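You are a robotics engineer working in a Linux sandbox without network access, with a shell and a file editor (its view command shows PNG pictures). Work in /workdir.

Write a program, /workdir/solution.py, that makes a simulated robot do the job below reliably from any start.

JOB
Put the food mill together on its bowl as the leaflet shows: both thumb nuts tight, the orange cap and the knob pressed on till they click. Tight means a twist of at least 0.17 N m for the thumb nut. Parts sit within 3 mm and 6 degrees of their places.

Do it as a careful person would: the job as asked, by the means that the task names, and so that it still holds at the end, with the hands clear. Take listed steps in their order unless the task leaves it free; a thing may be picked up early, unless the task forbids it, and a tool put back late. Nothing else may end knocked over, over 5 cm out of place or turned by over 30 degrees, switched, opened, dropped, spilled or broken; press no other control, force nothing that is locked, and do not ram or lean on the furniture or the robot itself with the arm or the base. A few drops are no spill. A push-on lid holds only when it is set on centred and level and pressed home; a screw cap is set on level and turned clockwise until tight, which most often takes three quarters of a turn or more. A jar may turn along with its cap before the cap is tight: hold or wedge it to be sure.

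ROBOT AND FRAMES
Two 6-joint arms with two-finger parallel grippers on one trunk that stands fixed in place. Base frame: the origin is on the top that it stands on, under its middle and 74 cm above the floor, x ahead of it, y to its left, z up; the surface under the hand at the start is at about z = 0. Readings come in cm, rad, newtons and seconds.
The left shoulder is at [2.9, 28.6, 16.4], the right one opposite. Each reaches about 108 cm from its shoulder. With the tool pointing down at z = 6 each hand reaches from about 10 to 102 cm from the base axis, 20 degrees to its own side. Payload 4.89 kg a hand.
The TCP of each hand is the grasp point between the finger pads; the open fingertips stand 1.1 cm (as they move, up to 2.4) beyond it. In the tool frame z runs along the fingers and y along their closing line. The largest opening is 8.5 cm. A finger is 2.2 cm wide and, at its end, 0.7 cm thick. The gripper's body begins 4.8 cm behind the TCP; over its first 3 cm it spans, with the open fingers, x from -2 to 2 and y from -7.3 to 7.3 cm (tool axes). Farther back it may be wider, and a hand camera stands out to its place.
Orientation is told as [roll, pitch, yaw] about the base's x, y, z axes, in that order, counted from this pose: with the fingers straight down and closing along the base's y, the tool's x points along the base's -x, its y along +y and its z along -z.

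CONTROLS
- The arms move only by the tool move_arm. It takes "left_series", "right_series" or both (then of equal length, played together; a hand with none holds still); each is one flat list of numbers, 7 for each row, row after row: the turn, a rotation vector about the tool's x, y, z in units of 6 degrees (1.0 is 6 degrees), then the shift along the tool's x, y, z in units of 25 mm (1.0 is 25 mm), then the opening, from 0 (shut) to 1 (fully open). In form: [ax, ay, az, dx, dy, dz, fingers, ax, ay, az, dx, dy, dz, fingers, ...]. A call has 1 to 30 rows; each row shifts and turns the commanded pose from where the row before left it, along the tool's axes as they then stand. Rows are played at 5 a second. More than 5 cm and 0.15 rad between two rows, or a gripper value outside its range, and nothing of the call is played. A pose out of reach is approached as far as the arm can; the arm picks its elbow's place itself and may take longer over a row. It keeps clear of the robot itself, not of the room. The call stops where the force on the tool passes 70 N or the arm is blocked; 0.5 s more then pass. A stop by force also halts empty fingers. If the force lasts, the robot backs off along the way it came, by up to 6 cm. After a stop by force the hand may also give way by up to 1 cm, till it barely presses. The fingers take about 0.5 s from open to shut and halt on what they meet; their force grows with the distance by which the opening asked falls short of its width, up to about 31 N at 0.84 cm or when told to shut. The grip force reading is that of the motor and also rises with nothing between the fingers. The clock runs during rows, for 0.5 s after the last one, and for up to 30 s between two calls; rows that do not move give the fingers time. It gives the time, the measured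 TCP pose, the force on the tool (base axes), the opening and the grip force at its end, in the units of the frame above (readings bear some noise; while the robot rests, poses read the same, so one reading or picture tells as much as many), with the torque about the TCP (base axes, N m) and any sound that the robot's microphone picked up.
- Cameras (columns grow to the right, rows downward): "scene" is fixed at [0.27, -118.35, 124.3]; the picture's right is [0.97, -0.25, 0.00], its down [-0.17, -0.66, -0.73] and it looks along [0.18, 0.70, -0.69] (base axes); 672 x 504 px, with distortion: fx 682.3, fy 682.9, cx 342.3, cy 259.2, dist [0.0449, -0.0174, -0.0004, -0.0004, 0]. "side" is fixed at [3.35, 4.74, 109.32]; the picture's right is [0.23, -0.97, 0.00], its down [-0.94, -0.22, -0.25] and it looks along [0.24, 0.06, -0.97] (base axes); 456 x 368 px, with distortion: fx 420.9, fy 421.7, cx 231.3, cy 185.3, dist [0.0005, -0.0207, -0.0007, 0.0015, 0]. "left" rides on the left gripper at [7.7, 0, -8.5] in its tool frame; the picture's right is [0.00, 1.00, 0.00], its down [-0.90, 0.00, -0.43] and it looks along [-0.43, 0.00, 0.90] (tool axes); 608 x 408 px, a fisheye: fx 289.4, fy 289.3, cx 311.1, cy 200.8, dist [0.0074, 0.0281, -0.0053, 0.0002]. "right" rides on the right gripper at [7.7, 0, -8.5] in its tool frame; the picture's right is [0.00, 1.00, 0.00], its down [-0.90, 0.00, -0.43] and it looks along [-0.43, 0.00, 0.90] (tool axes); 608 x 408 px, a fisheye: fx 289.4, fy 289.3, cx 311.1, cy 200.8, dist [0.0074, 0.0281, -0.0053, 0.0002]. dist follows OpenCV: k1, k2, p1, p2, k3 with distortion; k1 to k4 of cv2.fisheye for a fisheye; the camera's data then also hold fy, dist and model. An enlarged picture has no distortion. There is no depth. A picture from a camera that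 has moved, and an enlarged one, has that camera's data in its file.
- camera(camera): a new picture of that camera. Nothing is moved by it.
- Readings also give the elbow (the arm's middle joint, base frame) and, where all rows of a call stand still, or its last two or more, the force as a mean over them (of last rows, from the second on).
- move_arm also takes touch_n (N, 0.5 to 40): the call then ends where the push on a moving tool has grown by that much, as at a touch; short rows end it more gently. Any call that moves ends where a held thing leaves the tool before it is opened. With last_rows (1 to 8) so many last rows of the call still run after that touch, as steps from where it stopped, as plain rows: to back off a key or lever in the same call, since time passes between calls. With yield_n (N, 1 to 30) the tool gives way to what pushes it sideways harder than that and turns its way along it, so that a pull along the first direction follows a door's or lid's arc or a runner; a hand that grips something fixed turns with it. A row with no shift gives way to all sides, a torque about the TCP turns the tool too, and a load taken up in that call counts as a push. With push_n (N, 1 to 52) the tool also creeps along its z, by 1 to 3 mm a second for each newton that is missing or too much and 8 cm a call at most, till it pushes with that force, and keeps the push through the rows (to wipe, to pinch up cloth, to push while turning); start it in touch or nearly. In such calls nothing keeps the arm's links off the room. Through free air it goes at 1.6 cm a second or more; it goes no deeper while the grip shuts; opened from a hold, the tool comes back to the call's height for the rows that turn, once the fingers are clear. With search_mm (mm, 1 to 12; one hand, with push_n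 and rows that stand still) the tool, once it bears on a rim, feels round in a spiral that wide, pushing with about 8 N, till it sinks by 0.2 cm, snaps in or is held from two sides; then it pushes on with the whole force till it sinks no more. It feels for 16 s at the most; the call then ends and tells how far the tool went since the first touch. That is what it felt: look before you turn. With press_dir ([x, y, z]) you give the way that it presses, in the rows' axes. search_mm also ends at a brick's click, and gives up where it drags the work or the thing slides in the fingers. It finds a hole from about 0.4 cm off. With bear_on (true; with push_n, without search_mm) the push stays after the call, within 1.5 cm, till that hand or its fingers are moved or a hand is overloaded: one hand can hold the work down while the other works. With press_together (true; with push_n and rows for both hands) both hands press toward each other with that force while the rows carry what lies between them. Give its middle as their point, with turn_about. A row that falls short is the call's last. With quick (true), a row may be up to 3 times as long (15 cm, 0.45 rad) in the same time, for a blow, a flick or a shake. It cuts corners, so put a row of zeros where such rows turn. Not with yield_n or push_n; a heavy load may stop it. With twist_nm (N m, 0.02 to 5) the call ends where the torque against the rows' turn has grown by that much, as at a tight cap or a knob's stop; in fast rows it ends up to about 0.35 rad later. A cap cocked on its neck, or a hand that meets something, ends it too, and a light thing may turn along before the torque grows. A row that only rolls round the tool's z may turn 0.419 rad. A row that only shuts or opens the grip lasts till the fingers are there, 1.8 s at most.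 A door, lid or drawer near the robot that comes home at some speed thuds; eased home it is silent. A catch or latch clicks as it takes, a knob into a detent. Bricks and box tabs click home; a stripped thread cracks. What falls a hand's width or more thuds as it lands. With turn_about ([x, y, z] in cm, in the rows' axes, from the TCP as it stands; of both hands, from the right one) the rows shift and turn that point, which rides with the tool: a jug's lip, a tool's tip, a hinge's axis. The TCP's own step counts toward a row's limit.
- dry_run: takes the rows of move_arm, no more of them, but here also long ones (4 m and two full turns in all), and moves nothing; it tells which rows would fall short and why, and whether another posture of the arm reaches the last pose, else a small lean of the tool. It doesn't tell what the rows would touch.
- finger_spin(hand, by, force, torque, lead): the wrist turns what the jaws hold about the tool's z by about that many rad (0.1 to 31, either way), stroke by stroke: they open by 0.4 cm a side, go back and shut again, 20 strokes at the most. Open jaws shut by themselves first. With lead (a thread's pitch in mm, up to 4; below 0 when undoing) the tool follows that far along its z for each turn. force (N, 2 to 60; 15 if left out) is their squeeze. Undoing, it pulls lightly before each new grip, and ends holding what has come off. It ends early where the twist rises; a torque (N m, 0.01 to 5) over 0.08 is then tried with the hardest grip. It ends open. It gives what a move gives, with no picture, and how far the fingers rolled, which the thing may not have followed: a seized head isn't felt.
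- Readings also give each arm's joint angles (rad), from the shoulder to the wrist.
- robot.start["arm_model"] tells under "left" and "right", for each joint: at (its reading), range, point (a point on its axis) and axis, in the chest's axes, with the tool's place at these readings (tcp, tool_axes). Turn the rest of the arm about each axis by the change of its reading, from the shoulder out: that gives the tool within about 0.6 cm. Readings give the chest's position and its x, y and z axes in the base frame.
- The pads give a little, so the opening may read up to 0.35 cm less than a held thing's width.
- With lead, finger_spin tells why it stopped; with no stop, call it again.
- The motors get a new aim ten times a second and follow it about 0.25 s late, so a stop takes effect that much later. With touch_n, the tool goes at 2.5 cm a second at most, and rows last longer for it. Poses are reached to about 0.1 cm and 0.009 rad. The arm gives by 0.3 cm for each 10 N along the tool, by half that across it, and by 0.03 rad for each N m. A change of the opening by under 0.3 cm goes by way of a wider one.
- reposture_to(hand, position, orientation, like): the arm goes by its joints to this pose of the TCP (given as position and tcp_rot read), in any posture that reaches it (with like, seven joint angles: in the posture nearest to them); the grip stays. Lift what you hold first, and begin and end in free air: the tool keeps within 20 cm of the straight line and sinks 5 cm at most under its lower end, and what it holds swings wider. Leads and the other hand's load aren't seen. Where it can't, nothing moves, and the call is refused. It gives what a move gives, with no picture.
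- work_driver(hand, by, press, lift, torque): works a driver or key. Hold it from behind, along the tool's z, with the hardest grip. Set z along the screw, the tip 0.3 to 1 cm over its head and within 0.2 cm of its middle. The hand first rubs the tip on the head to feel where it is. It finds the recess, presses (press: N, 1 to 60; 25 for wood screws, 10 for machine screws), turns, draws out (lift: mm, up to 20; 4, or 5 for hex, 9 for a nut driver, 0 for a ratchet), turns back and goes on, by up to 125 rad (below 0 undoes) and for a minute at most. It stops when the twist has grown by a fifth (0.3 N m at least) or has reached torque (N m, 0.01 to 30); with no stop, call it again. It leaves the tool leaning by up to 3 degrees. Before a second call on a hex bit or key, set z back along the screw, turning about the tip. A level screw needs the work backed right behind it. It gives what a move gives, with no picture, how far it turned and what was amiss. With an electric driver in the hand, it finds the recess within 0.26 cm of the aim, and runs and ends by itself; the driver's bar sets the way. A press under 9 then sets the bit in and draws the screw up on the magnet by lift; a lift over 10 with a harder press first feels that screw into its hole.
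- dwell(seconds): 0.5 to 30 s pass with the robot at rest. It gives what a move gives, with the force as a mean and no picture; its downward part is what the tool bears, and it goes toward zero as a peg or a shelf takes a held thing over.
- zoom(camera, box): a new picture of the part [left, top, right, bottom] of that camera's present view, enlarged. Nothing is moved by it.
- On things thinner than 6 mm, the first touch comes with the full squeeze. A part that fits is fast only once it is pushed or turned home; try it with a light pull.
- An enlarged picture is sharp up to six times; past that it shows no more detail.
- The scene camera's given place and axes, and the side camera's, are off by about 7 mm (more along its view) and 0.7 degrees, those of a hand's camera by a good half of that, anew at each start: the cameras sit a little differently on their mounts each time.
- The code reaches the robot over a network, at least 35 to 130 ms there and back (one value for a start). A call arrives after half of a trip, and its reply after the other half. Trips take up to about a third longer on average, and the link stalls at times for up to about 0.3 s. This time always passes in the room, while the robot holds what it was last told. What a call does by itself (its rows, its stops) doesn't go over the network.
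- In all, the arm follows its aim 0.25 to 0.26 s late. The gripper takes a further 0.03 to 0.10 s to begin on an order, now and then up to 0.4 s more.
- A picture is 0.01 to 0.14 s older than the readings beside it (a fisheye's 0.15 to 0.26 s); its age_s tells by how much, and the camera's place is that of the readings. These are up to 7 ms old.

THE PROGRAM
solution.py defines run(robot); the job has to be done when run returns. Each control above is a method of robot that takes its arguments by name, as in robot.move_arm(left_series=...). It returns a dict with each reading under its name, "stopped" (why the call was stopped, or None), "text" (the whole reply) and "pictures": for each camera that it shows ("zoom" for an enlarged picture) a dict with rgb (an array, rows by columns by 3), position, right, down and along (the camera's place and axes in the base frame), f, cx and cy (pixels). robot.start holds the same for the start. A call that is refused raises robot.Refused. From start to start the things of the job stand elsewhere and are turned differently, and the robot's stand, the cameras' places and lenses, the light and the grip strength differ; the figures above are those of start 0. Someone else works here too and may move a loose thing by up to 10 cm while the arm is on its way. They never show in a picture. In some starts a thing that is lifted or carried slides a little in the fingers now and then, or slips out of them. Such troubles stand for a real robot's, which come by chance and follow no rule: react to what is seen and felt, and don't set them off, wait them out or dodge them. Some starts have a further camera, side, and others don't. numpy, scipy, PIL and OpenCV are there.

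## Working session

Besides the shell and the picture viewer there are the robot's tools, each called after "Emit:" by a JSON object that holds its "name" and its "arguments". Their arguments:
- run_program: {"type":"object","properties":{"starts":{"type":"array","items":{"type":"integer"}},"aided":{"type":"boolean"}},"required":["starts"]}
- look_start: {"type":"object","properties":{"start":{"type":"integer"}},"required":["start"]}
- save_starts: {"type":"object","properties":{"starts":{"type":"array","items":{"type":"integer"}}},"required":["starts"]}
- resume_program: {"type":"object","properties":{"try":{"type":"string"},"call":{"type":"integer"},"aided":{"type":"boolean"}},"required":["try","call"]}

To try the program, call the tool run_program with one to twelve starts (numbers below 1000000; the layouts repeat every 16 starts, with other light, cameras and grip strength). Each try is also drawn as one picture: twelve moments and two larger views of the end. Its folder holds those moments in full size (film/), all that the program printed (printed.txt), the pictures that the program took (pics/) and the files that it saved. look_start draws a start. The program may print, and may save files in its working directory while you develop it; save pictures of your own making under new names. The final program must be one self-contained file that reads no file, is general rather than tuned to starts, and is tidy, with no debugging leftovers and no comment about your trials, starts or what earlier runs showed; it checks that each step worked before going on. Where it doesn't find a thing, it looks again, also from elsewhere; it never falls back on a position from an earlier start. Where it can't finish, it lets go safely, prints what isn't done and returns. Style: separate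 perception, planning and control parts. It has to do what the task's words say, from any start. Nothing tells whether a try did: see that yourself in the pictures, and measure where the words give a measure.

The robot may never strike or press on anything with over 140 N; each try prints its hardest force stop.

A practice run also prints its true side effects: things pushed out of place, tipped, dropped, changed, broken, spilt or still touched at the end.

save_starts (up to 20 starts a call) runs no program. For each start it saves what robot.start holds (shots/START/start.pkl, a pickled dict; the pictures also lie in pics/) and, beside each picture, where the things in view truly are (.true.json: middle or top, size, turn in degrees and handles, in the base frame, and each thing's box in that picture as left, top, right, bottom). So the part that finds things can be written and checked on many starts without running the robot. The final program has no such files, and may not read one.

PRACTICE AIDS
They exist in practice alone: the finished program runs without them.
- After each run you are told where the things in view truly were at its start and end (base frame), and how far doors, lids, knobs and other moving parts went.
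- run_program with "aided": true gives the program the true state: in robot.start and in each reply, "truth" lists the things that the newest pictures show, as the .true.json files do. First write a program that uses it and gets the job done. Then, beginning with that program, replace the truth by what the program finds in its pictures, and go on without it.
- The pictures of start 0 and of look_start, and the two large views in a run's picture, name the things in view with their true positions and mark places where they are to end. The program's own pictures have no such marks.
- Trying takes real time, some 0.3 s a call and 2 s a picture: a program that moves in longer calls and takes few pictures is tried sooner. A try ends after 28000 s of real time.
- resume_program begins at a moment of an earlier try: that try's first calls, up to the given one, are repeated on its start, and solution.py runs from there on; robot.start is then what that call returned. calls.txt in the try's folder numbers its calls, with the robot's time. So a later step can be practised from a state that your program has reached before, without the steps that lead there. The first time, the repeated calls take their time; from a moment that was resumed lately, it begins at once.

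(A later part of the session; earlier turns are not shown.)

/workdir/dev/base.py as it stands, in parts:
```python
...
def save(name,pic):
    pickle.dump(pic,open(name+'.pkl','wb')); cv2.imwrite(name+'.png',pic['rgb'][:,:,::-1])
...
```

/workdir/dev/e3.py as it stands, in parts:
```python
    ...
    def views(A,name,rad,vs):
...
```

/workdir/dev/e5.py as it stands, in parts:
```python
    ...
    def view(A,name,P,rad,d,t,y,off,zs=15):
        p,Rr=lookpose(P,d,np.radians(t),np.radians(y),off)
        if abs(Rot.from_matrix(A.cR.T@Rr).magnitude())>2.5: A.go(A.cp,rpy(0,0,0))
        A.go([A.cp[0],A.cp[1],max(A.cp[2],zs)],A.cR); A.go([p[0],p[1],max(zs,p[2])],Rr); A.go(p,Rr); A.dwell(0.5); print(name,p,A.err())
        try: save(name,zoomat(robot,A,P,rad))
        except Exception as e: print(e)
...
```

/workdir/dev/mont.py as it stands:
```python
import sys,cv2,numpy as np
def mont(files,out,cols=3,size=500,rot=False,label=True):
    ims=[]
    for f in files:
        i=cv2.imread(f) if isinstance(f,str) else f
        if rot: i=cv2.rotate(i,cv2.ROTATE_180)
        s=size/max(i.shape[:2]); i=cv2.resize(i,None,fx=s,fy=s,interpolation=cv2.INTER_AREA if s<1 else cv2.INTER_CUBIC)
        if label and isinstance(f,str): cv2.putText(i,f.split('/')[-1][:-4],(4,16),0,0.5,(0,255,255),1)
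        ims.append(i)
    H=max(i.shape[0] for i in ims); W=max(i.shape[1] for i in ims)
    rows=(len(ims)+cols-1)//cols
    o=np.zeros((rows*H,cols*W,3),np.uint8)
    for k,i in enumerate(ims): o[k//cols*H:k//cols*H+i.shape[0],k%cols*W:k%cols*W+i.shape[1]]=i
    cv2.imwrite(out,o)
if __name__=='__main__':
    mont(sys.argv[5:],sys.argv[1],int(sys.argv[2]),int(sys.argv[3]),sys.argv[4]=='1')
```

View /workdir/v/a.png

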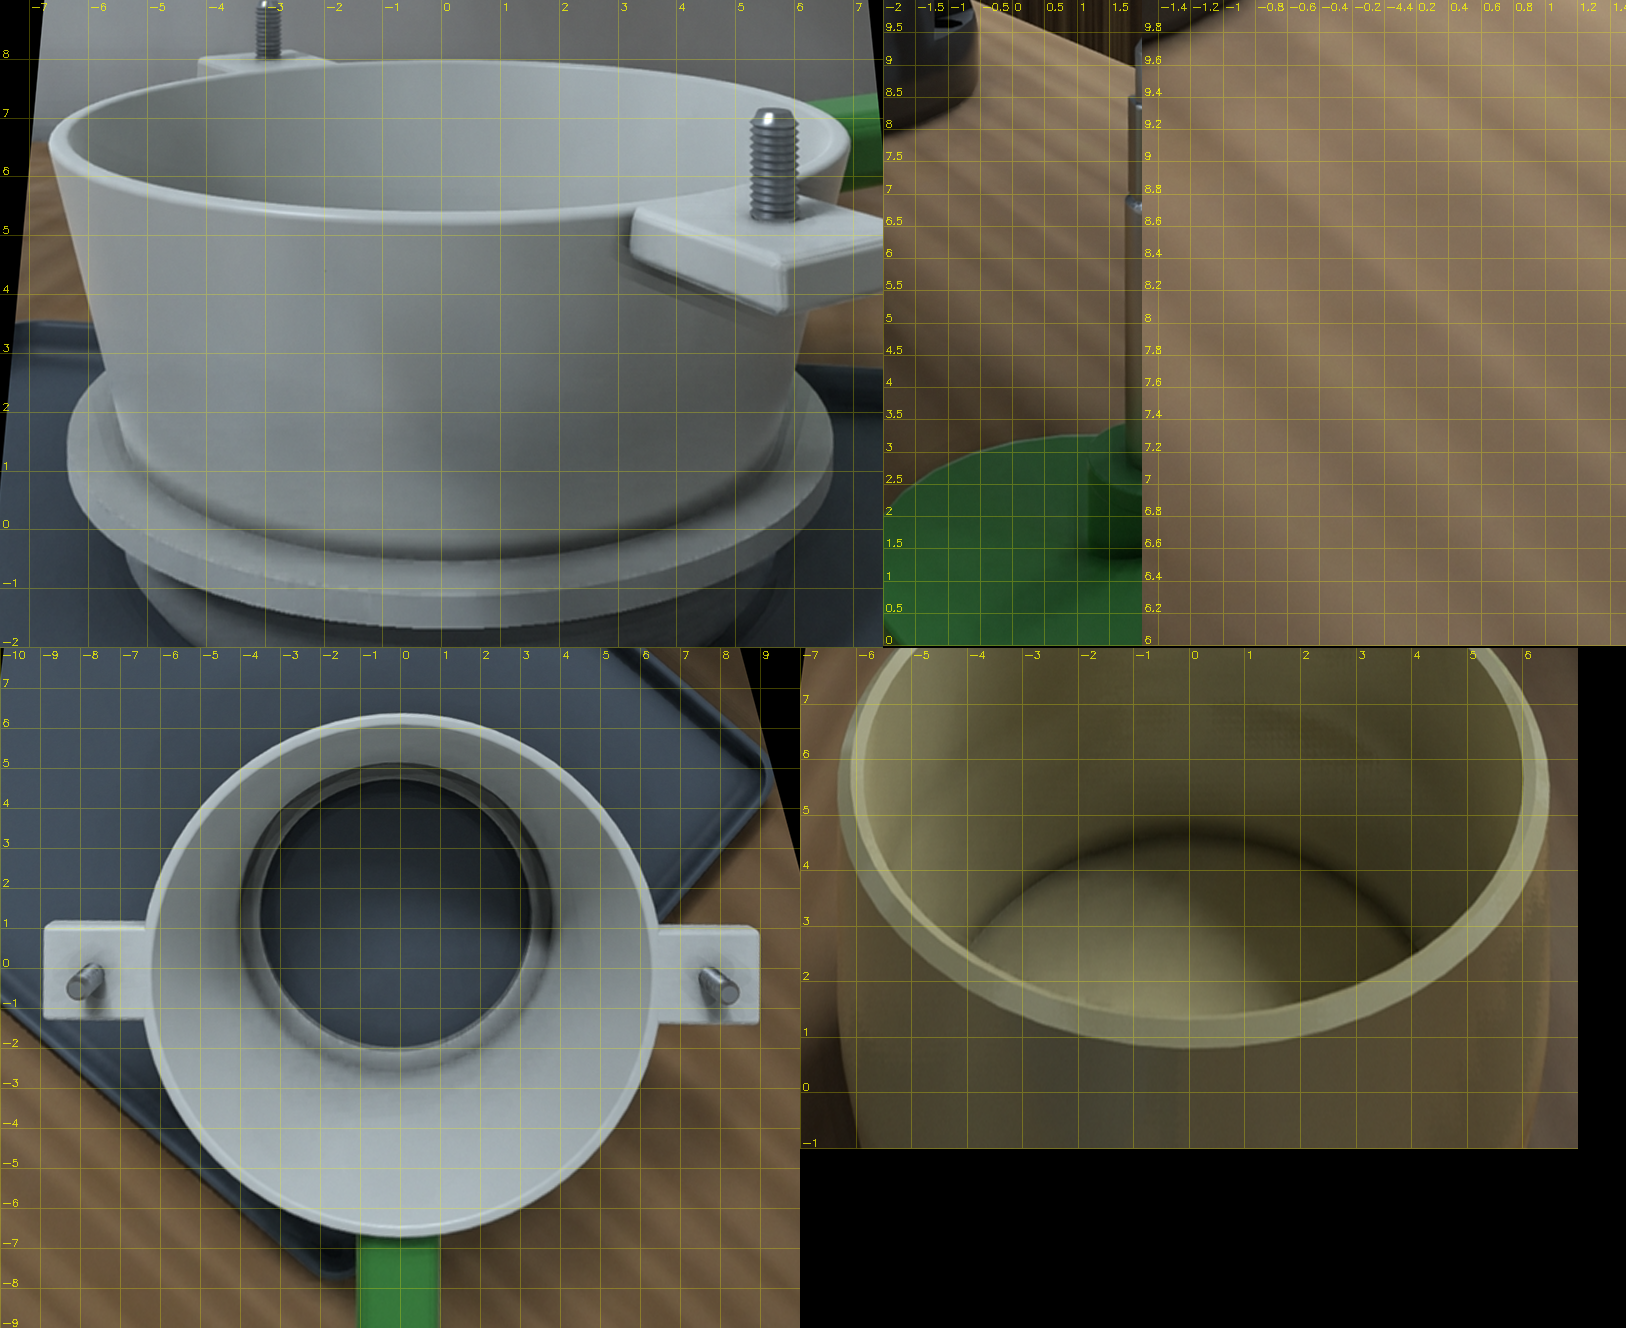

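```bash
cd /workdir; cat > src/s1_geom.py <<'EOF'
"""Assembles the food mill on its bowl, as the leaflet shows.

Lengths are in cm, angles in rad, and a pose is a 4 x 4 matrix in the base frame.
The file has five parts: geometry, perception, planning, control and the job.
"""
import itertools
from dataclasses import dataclass

import cv2
import numpy as np
from scipy.optimize import least_squares
from scipy.spatial import cKDTree
from scipy.spatial.transform import Rotation


class Trouble(Exception):
    """A step did not work out."""


# =============================================================================
# Geometry: poses, meshes and the parts of the mill
# =============================================================================

UP = np.array([0.0, 0.0, 1.0])


def pose(position=(0, 0, 0), rotation=None):
    matrix = np.eye(4)
    matrix[:3, 3] = position
    if rotation is not None:
        matrix[:3, :3] = rotation
    return matrix


def shift(x=0.0, y=0.0, z=0.0):
    return pose((x, y, z))


def turn(x=0.0, y=0.0, z=0.0):
    """The pose that turns by the rotation vector (x, y, z)."""
    return pose(rotation=Rotation.from_rotvec([x, y, z]).as_matrix())


def inverse(frame):
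    back = frame[:3, :3].T
    return pose(-back @ frame[:3, 3], back)


def apply(frame, points):
    return np.asarray(points, float) @ frame[:3, :3].T + frame[:3, 3]


def turn_vector(frame):
    return Rotation.from_matrix(frame[:3, :3]).as_rotvec()


def unit(vectors):
    return vectors / np.maximum(np.linalg.norm(vectors, axis=-1, keepdims=True), 1e-12)


def wrap(angle, period=2 * np.pi):
    return (angle + period / 2) % period - period / 2


def yaw_of(frame):
    return np.arctan2(frame[1, 0], frame[0, 0])


def lean_of(frame):
    return np.arccos(np.clip(frame[2, 2], -1, 1))


def upright(position, yaw=0.0):
    return shift(*position) @ turn(z=yaw)


def lathe(profile, sides=48, x=0.0, phase=0.0):
    """Vertex grid of an (r, z) profile, listed anticlockwise, spun about an upright axis."""
    angle = phase + 2 * np.pi * np.arange(sides) / sides
    r, z = np.array(profile, float).T[:, :, None]
    return np.stack([x + r * np.cos(angle), r * np.sin(angle), z + 0 * angle], -1)


def rod(radius, foot, top, tip=0.0, **placing):
    """Vertex grid of a cylinder whose upper end may taper."""
    end = [(radius, top - 1.5 * tip), (radius - tip, top)] if tip else [(radius, top)]
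    return lathe([(0, foot), (radius, foot), *end, (0, top)], **placing)


def block(xs, ys, zs):
    """Vertex grid of a box, given its three ranges."""
    grid = rod(np.sqrt(0.5), *zs, sides=4, phase=np.pi / 4)
    return grid * [np.ptp(xs), np.ptp(ys), 1] + [np.mean(xs), np.mean(ys), 0]


def screw_blade(radii, span, heights, thickness, steps=24):
    """Vertex grid of a blade that winds round the z axis."""
    sections = []
    for angle, z in zip(np.linspace(*span, steps + 1), np.linspace(*heights, steps + 1)):
        corners = [(radii[0], z - thickness), (radii[0], z), (radii[1], z), (radii[1], z - thickness)]
        sections.append([(r * np.cos(angle), r * np.sin(angle), h) for r, h in corners])
    grid = np.array(sections)
    first, last = (np.broadcast_to(grid[i].mean(0), (1, 4, 3)) for i in (0, -1))
    return np.concatenate([first, grid, last])


class Mesh:
    """Solids given as vertex grids, with the edges that can show in a picture.

    Marks are the rims of holes in a flat top face, given as closed lines.
    """

    def __init__(self, *grids, marks=()):
        triangles, edges, normals = [], [], []
        for grid in grids:
            beside = np.roll(grid, -1, 1)
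            a, b, c, d = grid[:-1], beside[:-1], beside[1:], grid[1:]
            face = unit(np.cross(c - a, d - b))
            triangles += [np.stack(t, -2).reshape(-1, 3, 3) for t in ((a, b, c), (a, c, d))]
            rings = len(face) if np.allclose(grid[0], grid[-1]) else len(face) - 1
            edges += [np.stack([b, c], -2), np.stack([d, c], -2)[:rings]]
            normals += [np.stack([face, np.roll(face, -1, 1)], -2),
                        np.stack([face, np.roll(face, -1, 0)], -2)[:rings]]
        sharp = [(n[..., 0, :] * n[..., 1, :]).sum(-1).ravel() < 0.55 for n in normals]
        for line in marks:
            edges.append(np.stack([line, np.roll(line, -1, 0)], 1))
            normals.append(np.broadcast_to(UP, edges[-1].shape))
            sharp.append(np.ones(len(line), bool))
        self.triangles = np.concatenate(triangles)
        self.edges = np.concatenate([e.reshape(-1, 2, 3) for e in edges])
        self.normals = np.concatenate([n.reshape(-1, 2, 3) for n in normals])
        self.sharp = np.concatenate(sharp)
        self.low, self.high = self.edges.min((0, 1)), self.edges.max((0, 1))
        self.middle = (self.low + self.high) / 2

    def contour(self, eye, spacing):
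        """Edge numbers and places along them of evenly spread outline and crease points."""
        facing = np.einsum("ekj,ej->ek", self.normals, eye - self.edges.mean(1)) > 0
        shown = np.flatnonzero((facing[:, 0] != facing[:, 1]) | (facing.all(1) & self.sharp))
        along = self.edges[shown, 1] - self.edges[shown, 0]
        length = np.linalg.norm(np.cross(along, unit(eye - self.edges[shown, 0])), axis=1)
        ends = np.cumsum(length)
        stations = np.arange(spacing / 2, ends[-1], spacing)
        index = np.searchsorted(ends, stations)
        return shown[index], 1 - (ends[index] - stations) / length[index]

EOF
cat > src/s2_see.py <<'EOF'

# =============================================================================
# Perception: cameras, contour fitting, calibration and search
# =============================================================================

CAMERA_AXES = np.array([[0, -0.9022, -0.4313], [1, 0, 0], [0, -0.4313, 0.9022]])
CAMERA_MOUNT = pose((7.7, 0, -8.45), Rotation.from_matrix(CAMERA_AXES).as_matrix())


class View:
    """An enlarged (pinhole) picture with the poses of the tool and camera that took it."""

    def __init__(self, picture, tool, mount):
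        self.rgb = np.ascontiguousarray(picture["rgb"])
        self.f = picture["f"]
        self.centre = np.array([picture["cx"], picture["cy"]])
        self.tool = tool
        self.camera = tool @ mount
        self.size = np.array(self.rgb.shape[1::-1])
        self._tones = {}

    @property
    def eye(self):
        return self.camera[:3, 3]

    def project(self, points):
        local = apply(inverse(self.camera), points)
        return self.f * local[..., :2] / np.maximum(local[..., 2:], 1e-3) + self.centre

    def rays(self, pixels):
        flat = (np.asarray(pixels, float) - self.centre) / self.f
        return np.concatenate([flat, np.ones_like(flat[..., :1])], -1) @ self.camera[:3, :3].T

    def on_level(self, pixels, height):
        rays = self.rays(pixels)
        return self.eye + rays * (height - self.eye[2]) / np.minimum(rays[..., 2:], -1e-6)

    def scale(self, point):
        """Pixels for each cm at that point."""
        return self.f / max(apply(inverse(self.camera), point)[2], 1.0)

    def contains(self, pixels, border=2):
        return ((pixels >= border) & (pixels < self.size - 1 - border)).all(-1)

    def tones(self, blur=1.0):
        """Log brightness, red against blue, and green against both: shadows touch only the first."""
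        blur = round(blur * 2) / 2
        if blur not in self._tones:
            smooth = cv2.GaussianBlur(self.rgb.astype(np.float32), (0, 0), blur)
            mix = np.array([[0.3, 0.5, 0.2], [1, 0, -1], [-0.5, 1, -0.5]], np.float32)
            self._tones[blur] = cv2.transform(np.log(smooth + 8), mix)
        return self._tones[blur]

    def sample(self, image, pixels):
        flat = np.asarray(pixels, np.float32).reshape(-1, 2)
        rows = np.pad(flat, ((0, -len(flat) % 1024), (0, 0))).reshape(-1, 1024, 2)
        values = cv2.remap(image, rows, None, cv2.INTER_LINEAR, borderMode=cv2.BORDER_REPLICATE)
        return values.reshape(-1, *image.shape[2:])[:len(flat)].reshape(pixels.shape[:-1] + image.shape[2:])


def hidden(view, points, triangles, slack=0.06):
    """Which points lie behind one of the triangles (all in the base frame)."""
    corners = apply(inverse(view.camera), triangles)
    local = apply(inverse(view.camera), points)
    a, b, c = corners.transpose(1, 0, 2)
    normal = np.cross(b - a, c - a)
    reach = np.einsum("ij,ij->i", normal, a)
    front = reach < -1e-9
    a, b, c, normal, reach = a[front], b[front], c[front], normal[front], reach[front]
    rays = unit(local)
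    inside = np.ones((len(points), len(a)), bool)
    for first, second in ((a, b), (b, c), (c, a)):
        inside &= rays @ unit(np.cross(second, first)).T > 2e-5
    point, face = np.nonzero(inside)
    depth = reach[face] / np.einsum("ij,ij->i", rays[point], normal[face])
    behind = np.zeros(len(points), bool)
    behind[point[depth < np.linalg.norm(local[point], axis=1) - slack]] = True
    return behind


class Outline:
    """The contour points of a mesh that one view shows, in the mesh's own frame."""

    def __init__(self, mesh, frame, view, screens=(), count=400):
        self.view = view
        eye = apply(inverse(frame), view.eye)
        spacing = max(3 / view.scale(apply(frame, mesh.middle)), 6 * np.ptp(mesh.edges) / count)
        edge, share = mesh.contour(eye, spacing)
        along = mesh.edges[edge, 1] - mesh.edges[edge, 0]
        points = mesh.edges[edge, 0] + share[:, None] * along
        world = apply(frame, points)
        triangles = np.concatenate([apply(frame, mesh.triangles), *screens])
        shown = view.contains(view.project(world), 4) & ~hidden(view, world, triangles)
        self.points, self.edge, self.share = points[shown], edge[shown], share[shown]
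        ahead = view.project(apply(frame, self.points + 0.01 * unit(along[shown])))
        self.along = unit(ahead - self.pixels(frame))
        self.across = self.along[:, ::-1] * [1, -1]

    def pixels(self, frame):
        return self.view.project(apply(frame, self.points))

    def find_edges(self, frame, reach, weights, keep=4):
        """Looks across the contour for edges: their offsets in pixels and their strengths."""
        self.anchor = self.pixels(frame)
        offsets = np.arange(-reach - 2, reach + 3)
        pixels = (self.anchor[:, None, None] + offsets[:, None, None] * self.across[:, None, None]
                  + np.array([-2, 0, 2])[:, None] * self.along[:, None, None])
        profile = self.view.sample(self.view.tones(), pixels).mean(2)
        slope = np.linalg.norm((profile[:, 2:] - profile[:, :-2]) * weights, axis=-1)
        left, middle, right = slope[:, :-2], slope[:, 1:-1], slope[:, 2:]
        peaks = np.where((middle >= left) & (middle > right), middle, 0)
        place = offsets[2:-2] + 0.5 * (left - right) / np.minimum(left - 2 * middle + right, -1e-9)
        best = np.argsort(-peaks, axis=1)[:, :keep]
        strength = np.take_along_axis(peaks, best, 1)
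        self.strength = strength ** 2 / (strength ** 2 + 0.07 ** 2)
        self.strength *= np.sqrt(strength / (strength.max(1, keepdims=True, initial=0) + 1e-9))
        self.found = np.where(strength > 0, np.take_along_axis(place, best, 1), 0)

    def offsets(self, frame):
        return ((self.pixels(frame) - self.anchor) * self.across).sum(1)

    def match(self, frame, width):
        """For each point, the miss to its likeliest edge and the weight that this deserves."""
        miss = self.found - self.offsets(frame)[:, None]
        weight = self.strength * np.exp(-0.5 * (miss / width) ** 2)
        best = weight.argmax(1)[:, None]
        return np.take_along_axis(miss, best, 1)[:, 0], np.take_along_axis(weight, best, 1)[:, 0]


def nudged(frame, step, pivot):
    """The pose after a shift and a small turn about a point, both along the base's axes."""
    return shift(*(pivot + step[:3])) @ turn(*step[3:]) @ shift(*-pivot) @ frame


def fit_pose(mesh, guess, views, spread, weights, reach=0.4, screens=()):
    """Fits a mesh's contours to the edges in the views.

    `spread` holds the guess's uncertainty along and about the base's axes, and `reach` is how
    far the edges are looked for. Returns the pose and the share of the contour that was found.
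    """
    pivot = apply(guess, mesh.middle)
    spread = np.asarray(spread, float)
    step = np.zeros(6)
    probes = np.diag([1e-3] * 3 + [1e-4] * 3)
    for span in (reach, reach / 2.5, 0.0):
        frame = nudged(guess, step, pivot)
        outlines = [Outline(mesh, frame, view, screens) for view in views]
        outlines = [o for o in outlines if len(o.points) >= 8]
        if not outlines:
            return guess, 0.0
        windows = [max(5, int(span * o.view.scale(pivot))) for o in outlines]
        slopes = []
        for outline, window in zip(outlines, windows):
            outline.find_edges(frame, window, weights)
            slopes.append(np.stack([outline.offsets(nudged(guess, step + p, pivot)) / p.sum()
                                    for p in probes], 1))
        for narrowing in (0.7, 0.7, 0.5, 0.5, 0.35, 0.35, 0.3, 0.3):
            frame = nudged(guess, step, pivot)
            normal, pull = np.diag(spread ** -2.0), -step / spread ** 2
            for outline, window, slope in zip(outlines, windows, slopes):
                miss, weight = outline.match(frame, narrowing * window)
                weight = weight * 25 / len(miss)
                normal += slope.T @ (slope * weight[:, None])
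                pull += slope.T @ (weight * miss)
            step = step + np.linalg.solve(normal, pull)
    frame = nudged(guess, step, pivot)
    return frame, float(np.concatenate([o.match(frame, 2.0)[1] for o in outlines]).mean())

EOF
cat > dev/fitdims.py <<'EOF'
import sys; sys.path.insert(0,'/workdir/dev')
exec(open('/workdir/src/s1_geom.py').read()); exec(open('/workdir/src/s2_see.py').read())
import pickle
from mont import mont
np.set_printoptions(precision=3,suppress=True,linewidth=160)
MOUNT={'left':CAMERA_MOUNT@pose([-0.068,0.292,-0.233],Rotation.from_rotvec(np.radians([0.408,-0.306,-0.136])).as_matrix()),'right':CAMERA_MOUNT}
try: MOUNT['right']=np.load('/workdir/dev/right0.npy')
except: pass
def load(f,side='left'):
    p=pickle.load(open('/workdir/runs/'+f+'.pkl','rb')); side=p.get('side',side)
    Rt=Rotation.from_matrix(np.c_[p['right'],p['down'],p['along']]).as_matrix()@CAMERA_MOUNT[:3,:3].T
    t=p['tcp'] if 'tcp' in p else p['position']-Rt@CAMERA_MOUNT[:3,3]+([0.045,-0.055,0.02] if side=='left' else 0)
    return View(p,pose(t,Rt),MOUNT[side])
def draw(mesh,frame,view,screens=(),im=None,col=(0,0,255)):
    if im is None: im=np.clip(view.rgb[:,:,::-1]*1.2,0,255).astype(np.uint8).copy()
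    o=Outline(mesh,frame,view,screens)
    for u in o.pixels(frame): cv2.circle(im,(int(round(u[0]*8)),int(round(u[1]*8))),8,col,-1,cv2.LINE_AA,3)
    return im
def fitshape(fn,par,frame,views,free,W=(1,2,2),spread=(1,1,1e-3,1e-4,1e-4,.2),reach=0.5):
    par=dict(par); spread=np.array(spread); 
    frame,q=fit_pose(fn(**par),frame,views,spread,W,reach)
    for win in (16,12,8,6,5,5):
        m=fn(**par); outs=[Outline(m,frame,v) for v in views]; piv=apply(frame,m.middle)
        for o in outs: o.find_edges(frame,win,W)
        def setp(x):
            p=dict(par); p.update({k:par[k]+d for k,d in zip(free,x[6:])}); mm=fn(**p)
            for o in outs: o.points=mm.edges[o.edge,0]+o.share[:,None]*(mm.edges[o.edge,1]-mm.edges[o.edge,0])
            return nudged(frame,x[:6],piv),p
        n=6+len(free); J=[]
        for i in range(n):
            x=np.zeros(n); x[i]=1e-4; f,_=setp(x); J.append(np.concatenate([o.offsets(f) for o in outs])/1e-4)
        J=np.array(J).T; x=np.zeros(n); S=np.r_[spread,[0.3]*len(free)]
        for w in (.7,.7,.5,.5,.35,.35):
            f,_=setp(x); ms=[o.match(f,w*win) for o in outs]; r=np.concatenate([a for a,b in ms]); ww=np.concatenate([b for a,b in ms])
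            x=x+np.linalg.solve(J.T@(J*ww[:,None])+np.diag(S**-2.),J.T@(ww*r)-x/S**2)
        frame,par=setp(x)
    print(fn.__name__,{k:round(float(v),3) for k,v in par.items()},frame[:3,3],np.degrees(turn_vector(frame)),'q',ww.mean().round(2))
    return [draw(fn(**par),frame,v) for v in views]
if __name__=='__main__':
    from scipy.spatial import cKDTree
    def holes(pic):
        g=cv2.cvtColor(pic,cv2.COLOR_RGB2GRAY).astype(np.float32)+5
        bg=cv2.morphologyEx(cv2.GaussianBlur(g,(0,0),1),cv2.MORPH_CLOSE,cv2.getStructuringElement(cv2.MORPH_ELLIPSE,(21,21)))
        n,lab,st,ce=cv2.connectedComponentsWithStats((1-g/bg>0.3).astype(np.uint8))
        return ce[(st[:,4]>15)&(st[:,4]<220)&(st[:,4]>0.6*st[:,2]*st[:,3])]
    cnt=[15,21,28,34,40,46,53,59]
    pat=1.012*np.array([[(1.064+0.4366*k)*np.cos(2*np.pi*j/n),(1.064+0.4366*k)*np.sin(2*np.pi*j/n),0] for k,n in enumerate(cnt) for j in range(n)])
    tree=cKDTree(pat[:,:2]); MOUNT['right']=CAMERA_MOUNT
    vs=[load(f'007_start0/sv{k:02d}') for k in range(5)]
    for v in vs:
        u=holes(v.rgb); Q=v.on_level(u,0.71)[:,:2]; c=Q.mean(0)
        for it in range(5):
            r=np.linalg.norm(Q-c,axis=1); o=(r>3.9)&(r<4.5)
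            s=least_squares(lambda x:np.linalg.norm(Q[o]-x[:2],axis=1)-x[2],[*c,4.1],loss='soft_l1',f_scale=.02).x; c=s[:2]
        d,i=tree.query((Q-c)@turn(z=-np.pi/2)[:2,:2]*4.17/s[2]); k=d<0.15; v.X=pat[i[k]]; v.u=u[k]; print(k.sum())
    def res(x):
        out=[]
        for v in vs:
            v.camera=v.tool@CAMERA_MOUNT@shift(*x[:3])@turn(*x[3:6]); out.append(v.project(apply(upright(x[6:9],x[9]),v.X))-v.u)
        return np.concatenate(out).ravel()
    s=least_squares(res,[0,0,0,0,0,0,35.6,24.8,.71,-np.pi/2],loss='soft_l1',x_scale='jac'); print(s.x,s.fun.std())
    np.save('/workdir/dev/right0.npy',CAMERA_MOUNT@shift(*s.x[:3])@turn(*s.x[3:6]))
EOF
python3 dev/fitdims.py
cat > dev/f1.py <<'EOF'
from fitdims import *
def hopper(R=6.5,Ri=6.25,H=6.8,Rf=6.3,zf0=1.2,zf1=1.6,Rw=5.45,Rs=5.3,Rl=4.4,zl=1.2,Ri2=5.1,e=9.0,ew=1.2,ez=0.55,sx=7.6,sh=8.3,hw=1.05,hz0=4.6,hz1=6.0,hl=13.7):
    body=lathe([(Rs-.3,0),(Rs,0),(Rs+.1,zf0),(Rf,zf0),(Rf,zf1),(Rw,zf1),(R,H),(Ri,H),(Ri2,zl),(Rl,zl),(Rl,zl-.3),(Rs-.3,zl-.3),(Rs-.3,0)])
    return Mesh(body,block((6.35,e),(-ew,ew),(H-ez,H-.001)),block((-e,-6.35),(-ew,ew),(H-ez,H-.001)),rod(.3,H,sh,.1,sides=16,x=sx),rod(.3,H,sh,.1,sides=16,x=-sx),block((-hw,hw),(-hl,-6.2),(hz0,hz1)))
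import inspect
def dflt(f): return {k:v.default for k,v in inspect.signature(f).parameters.items()}
def run(f,frame,views,fixed=(),**k):
    p=dflt(f); return fitshape(f,p,frame,views,[a for a in p if a not in fixed],**k)
if __name__=='__main__':
    vs=[load(f'007_start0/hop{k}') for k in range(5)]+[load(f'003_start0/mill_hopper{k}') for k in range(2)]
    ims=run(hopper,upright([40.1,41.9,0.4],np.radians(130.7)),vs)
    def bowl(R=6.05,Ri=5.7,H=7.0,Rb=4.6,Rm=6.0,zm=3.8,Rib=4.4,zb=0.4,Hi=6.8):
        return Mesh(lathe([(0,0),(Rb,0),(Rm,zm),(R,H),(Ri,Hi),(Rm-.35,zm),(Rib,zb),(0,zb)]))
    ims+=run(bowl,upright([27.5,8.9,0]),[load(f'003_start0/puree_bowl{k}') for k in range(2)])
    mont(ims,'/workdir/v/a.png',3,600)
EOF
cd dev; time python3 f1.py
```

```text
291
291
282
294
290
[ 0.407  0.271  0.078 -0.003  0.     0.011 35.604 24.859  0.718 -1.573] 0.3620193157853436
hopper {'R': 6.585, 'Ri': 6.583, 'H': 6.971, 'Rf': 6.328, 'zf0': 1.839, 'zf1': 1.841, 'Rw': 5.343, 'Rs': 5.114, 'Rl': 4.36, 'zl': 0.461, 'Ri2': 5.064, 'e': 8.987, 'ew': 1.212, 'ez': 0.565, 'sx': 7.702, 'sh': 8.328, 'hw': 1.072, 'hz0': 5.04, 'hz1': 5.939, 'hl': 13.486} [40.223 42.181  0.396] [ -0.023  -0.059 130.574] q 0.65
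bowl {'R': 6.059, 'Ri': 5.527, 'H': 7.013, 'Rb': 4.786, 'Rm': 6.026, 'zm': 3.174, 'Rib': 5.097, 'zb': 0.436, 'Hi': 6.101} [27.449  8.923  0.   ] [-0.01  -0.028  1.659] q 0.75
real	0m5.346s
user	0m7.167s
sys	0m0.922s
```

View /workdir/v/a.png

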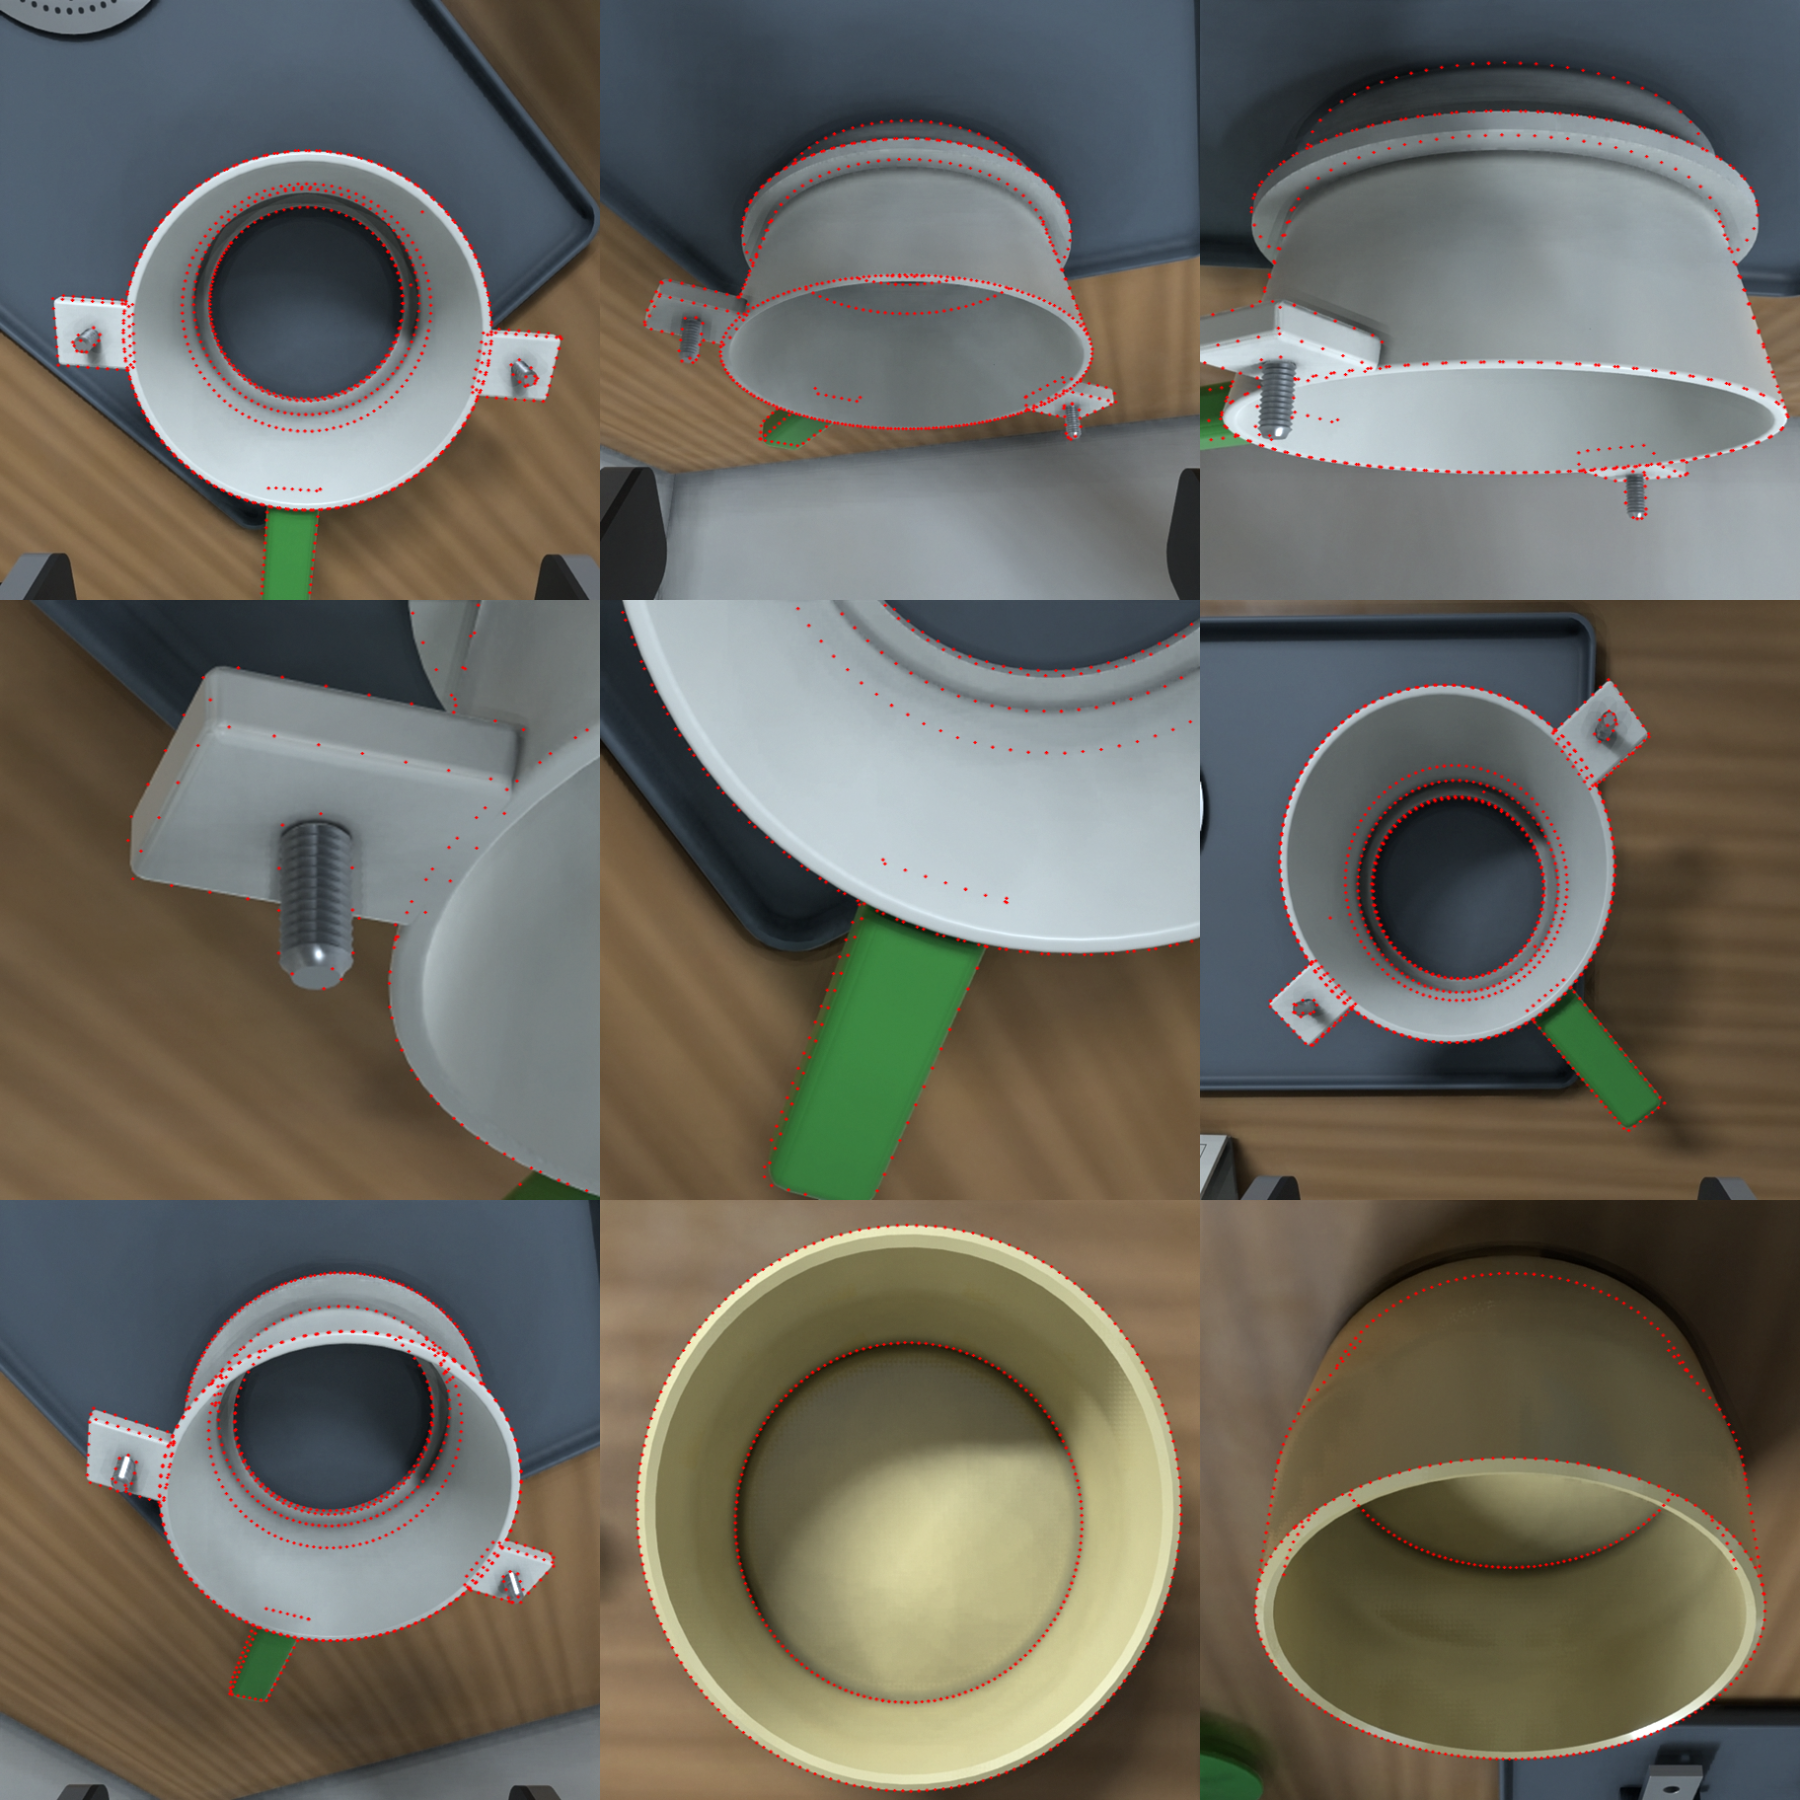

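```bash
cd /workdir; python3 - <<'EOF'
s=open('src/s1_geom.py').read()
old=s[s.index("        triangles, edges, normals = [], [], []"):s.index("        for line in marks:")]
new='''        triangles, edges, normals, sharp = [], [], [], []
        for grid in grids:
            beside = np.roll(grid, -1, 1)
            a, b, c, d = grid[:-1], beside[:-1], beside[1:], grid[1:]
            face = unit(np.cross(c - a, d - b))
            triangles += [np.stack(t, -2).reshape(-1, 3, 3) for t in ((a, b, c), (a, c, d))]
            rings = len(face) if np.allclose(grid[0], grid[-1]) else len(face) - 1
            for start, end, axis, count in ((b, c, 1, len(face)), (c, d, 0, rings)):
                other = np.roll(face, -1, axis)
                convex = (np.cross(face, other) * (end - start)).sum(-1) > 0
                edges.append(np.stack([start, end], -2)[:count])
                normals.append(np.stack([face, other], -2)[:count])
                sharp.append((convex & ((face * other).sum(-1) < 0.55))[:count].ravel())
'''
s=s.replace(old,new); open('src/s1_geom.py','w').write(s)
s=open('src/s2_see.py').read(); s=s.replace("slack=0.06","slack=0.015"); open('src/s2_see.py','w').write(s)
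EOF
cat > dev/f2.py <<'EOF'
from f1 import *
def hopper(R=6.6,Ri=6.35,H=7.0,Rf=6.33,zf0=1.8,zf1=2.2,Rw=5.45,Rs=5.2,Rl=4.36,zl=0.5,e=9.0,ew=1.2,ez=0.6,sx=7.7,sh=8.35,hw=1.07,hz0=4.6,hz1=6.0,hl=13.5):
    body=lathe([(Rl,0),(Rs,0),(Rs+.3,zf0),(Rf,zf0),(Rf,zf1),(Rw,zf1),(R,H),(Ri,H),(5.0,zl),(Rl,zl),(Rl,0)])
    return Mesh(body,block((6.42,e),(-ew,ew),(H-ez,H-.025)),block((-e,-6.42),(-ew,ew),(H-ez,H-.025)),rod(.3,H-.1,sh,.1,sides=16,x=sx),rod(.3,H-.1,sh,.1,sides=16,x=-sx),block((-hw,hw),(-hl,-6.2),(hz0,hz1)))
ims=[]
vs=[load(f'007_start0/hop{k}') for k in range(5)]+[load(f'003_start0/mill_hopper{k}') for k in range(2)]
ims+=run(hopper,upright([40.22,42.18,0.4],np.radians(130.6)),vs,fixed=('Ri','zf1','Rw','hz0'))[1:4]
def paddle(R=4.6,a0=60,a1=300,z0=2.2,z1=0.3,t=0.2,rh=1.05,zh=2.7,rs=0.45,zs=6.85,rx=0.46,zx=8.4,rt=0.3,zt=9.4,ph=0.0):
    return Mesh(screw_blade((0.9,R),np.radians([a0,a1]),(z0,z1),t),rod(rh,0,zh,sides=24),rod(rs,1,zs,sides=16),rod(rx,zs-.1,zx,sides=6,phase=ph),rod(rt,zx-.1,zt,0.1,sides=16))
vs=[load(f'007_start0/pad{k}') for k in range(5)]+[load(f'003_start0/mill_paddle{k}','right') for k in range(2)]
import sys
for z0,z1 in((2.2,0.3),(0.3,2.2)):
    p=dflt(paddle); p.update(z0=z0,z1=z1)
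    o=fitshape(paddle,p,upright([11.21,-10.5,0],np.radians(161)),vs,[a for a in p if a not in('a0',)],W=(.6,2,3),spread=(1,1,1e-3,.01,.01,.2))
    ims+=[o[i] for i in (1,2,3)]
def crank(rh=1.15,H=1.5,rx=0.5,aw=0.8,az0=0.7,az1=1.475,L=5.55,px=4.8,pr=0.35,ph=2.8):
    return Mesh(rod(rh,0,H,sides=32),block((0.7,L),(-aw,aw),(az0,az1)),rod(pr,1.2,ph,0.1,sides=16,x=px),marks=[lathe([(rx,H)],sides=6)[0]])
vs=[load(f'007_start0/crank{k}') for k in range(2)]+[load(f'004_start0/mill_crank{k}','right') for k in range(2)]
ims+=run(crank,upright([41.5,3.7,0.13],np.radians(-59))@turn(y=np.radians(7)),vs,spread=(1,1,.02,.01,.01,.2))[1:]
mont(ims,'/workdir/v/a.png',3,520)
EOF
cd dev; time python3 f2.py
```

```text
hopper {'R': 6.573, 'Ri': 6.35, 'H': 7.003, 'Rf': 6.326, 'zf0': 1.821, 'zf1': 2.2, 'Rw': 5.45, 'Rs': 5.121, 'Rl': 4.4, 'zl': 0.028, 'e': 8.979, 'ew': 1.196, 'ez': 0.629, 'sx': 7.702, 'sh': 8.316, 'hw': 1.067, 'hz0': 4.6, 'hz1': 5.911, 'hl': 13.498} [40.222 42.183  0.404] [ -0.023   0.008 130.596] q 0.66
paddle {'R': 4.647, 'a0': 60.0, 'a1': 300.379, 'z0': 0.276, 'z1': 1.986, 't': 0.035, 'rh': 1.097, 'zh': 2.648, 'rs': 0.493, 'zs': 6.9, 'rx': 0.458, 'zx': 8.338, 'rt': 0.323, 'zt': 9.342, 'ph': 0.53} [ 11.19  -10.528   0.005] [  0.347   0.075 160.928] q 0.66
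paddle {'R': 4.609, 'a0': 60.0, 'a1': 299.658, 'z0': 0.329, 'z1': 2.165, 't': 0.206, 'rh': 1.098, 'zh': 2.654, 'rs': 0.494, 'zs': 6.921, 'rx': 0.459, 'zx': 8.335, 'rt': 0.321, 'zt': 9.343, 'ph': 0.53} [ 11.202 -10.534   0.002] [  0.194   0.111 160.986] q 0.71
crank {'rh': 1.095, 'H': 1.426, 'rx': 0.477, 'aw': 0.767, 'az0': 0.692, 'az1': 1.289, 'L': 5.702, 'px': 4.609, 'pr': 0.391, 'ph': 2.826} [41.448  3.97   0.126] [  5.5     5.926 -58.808] q 0.62
real	0m9.228s
user	0m10.822s
sys	0m0.665s
```

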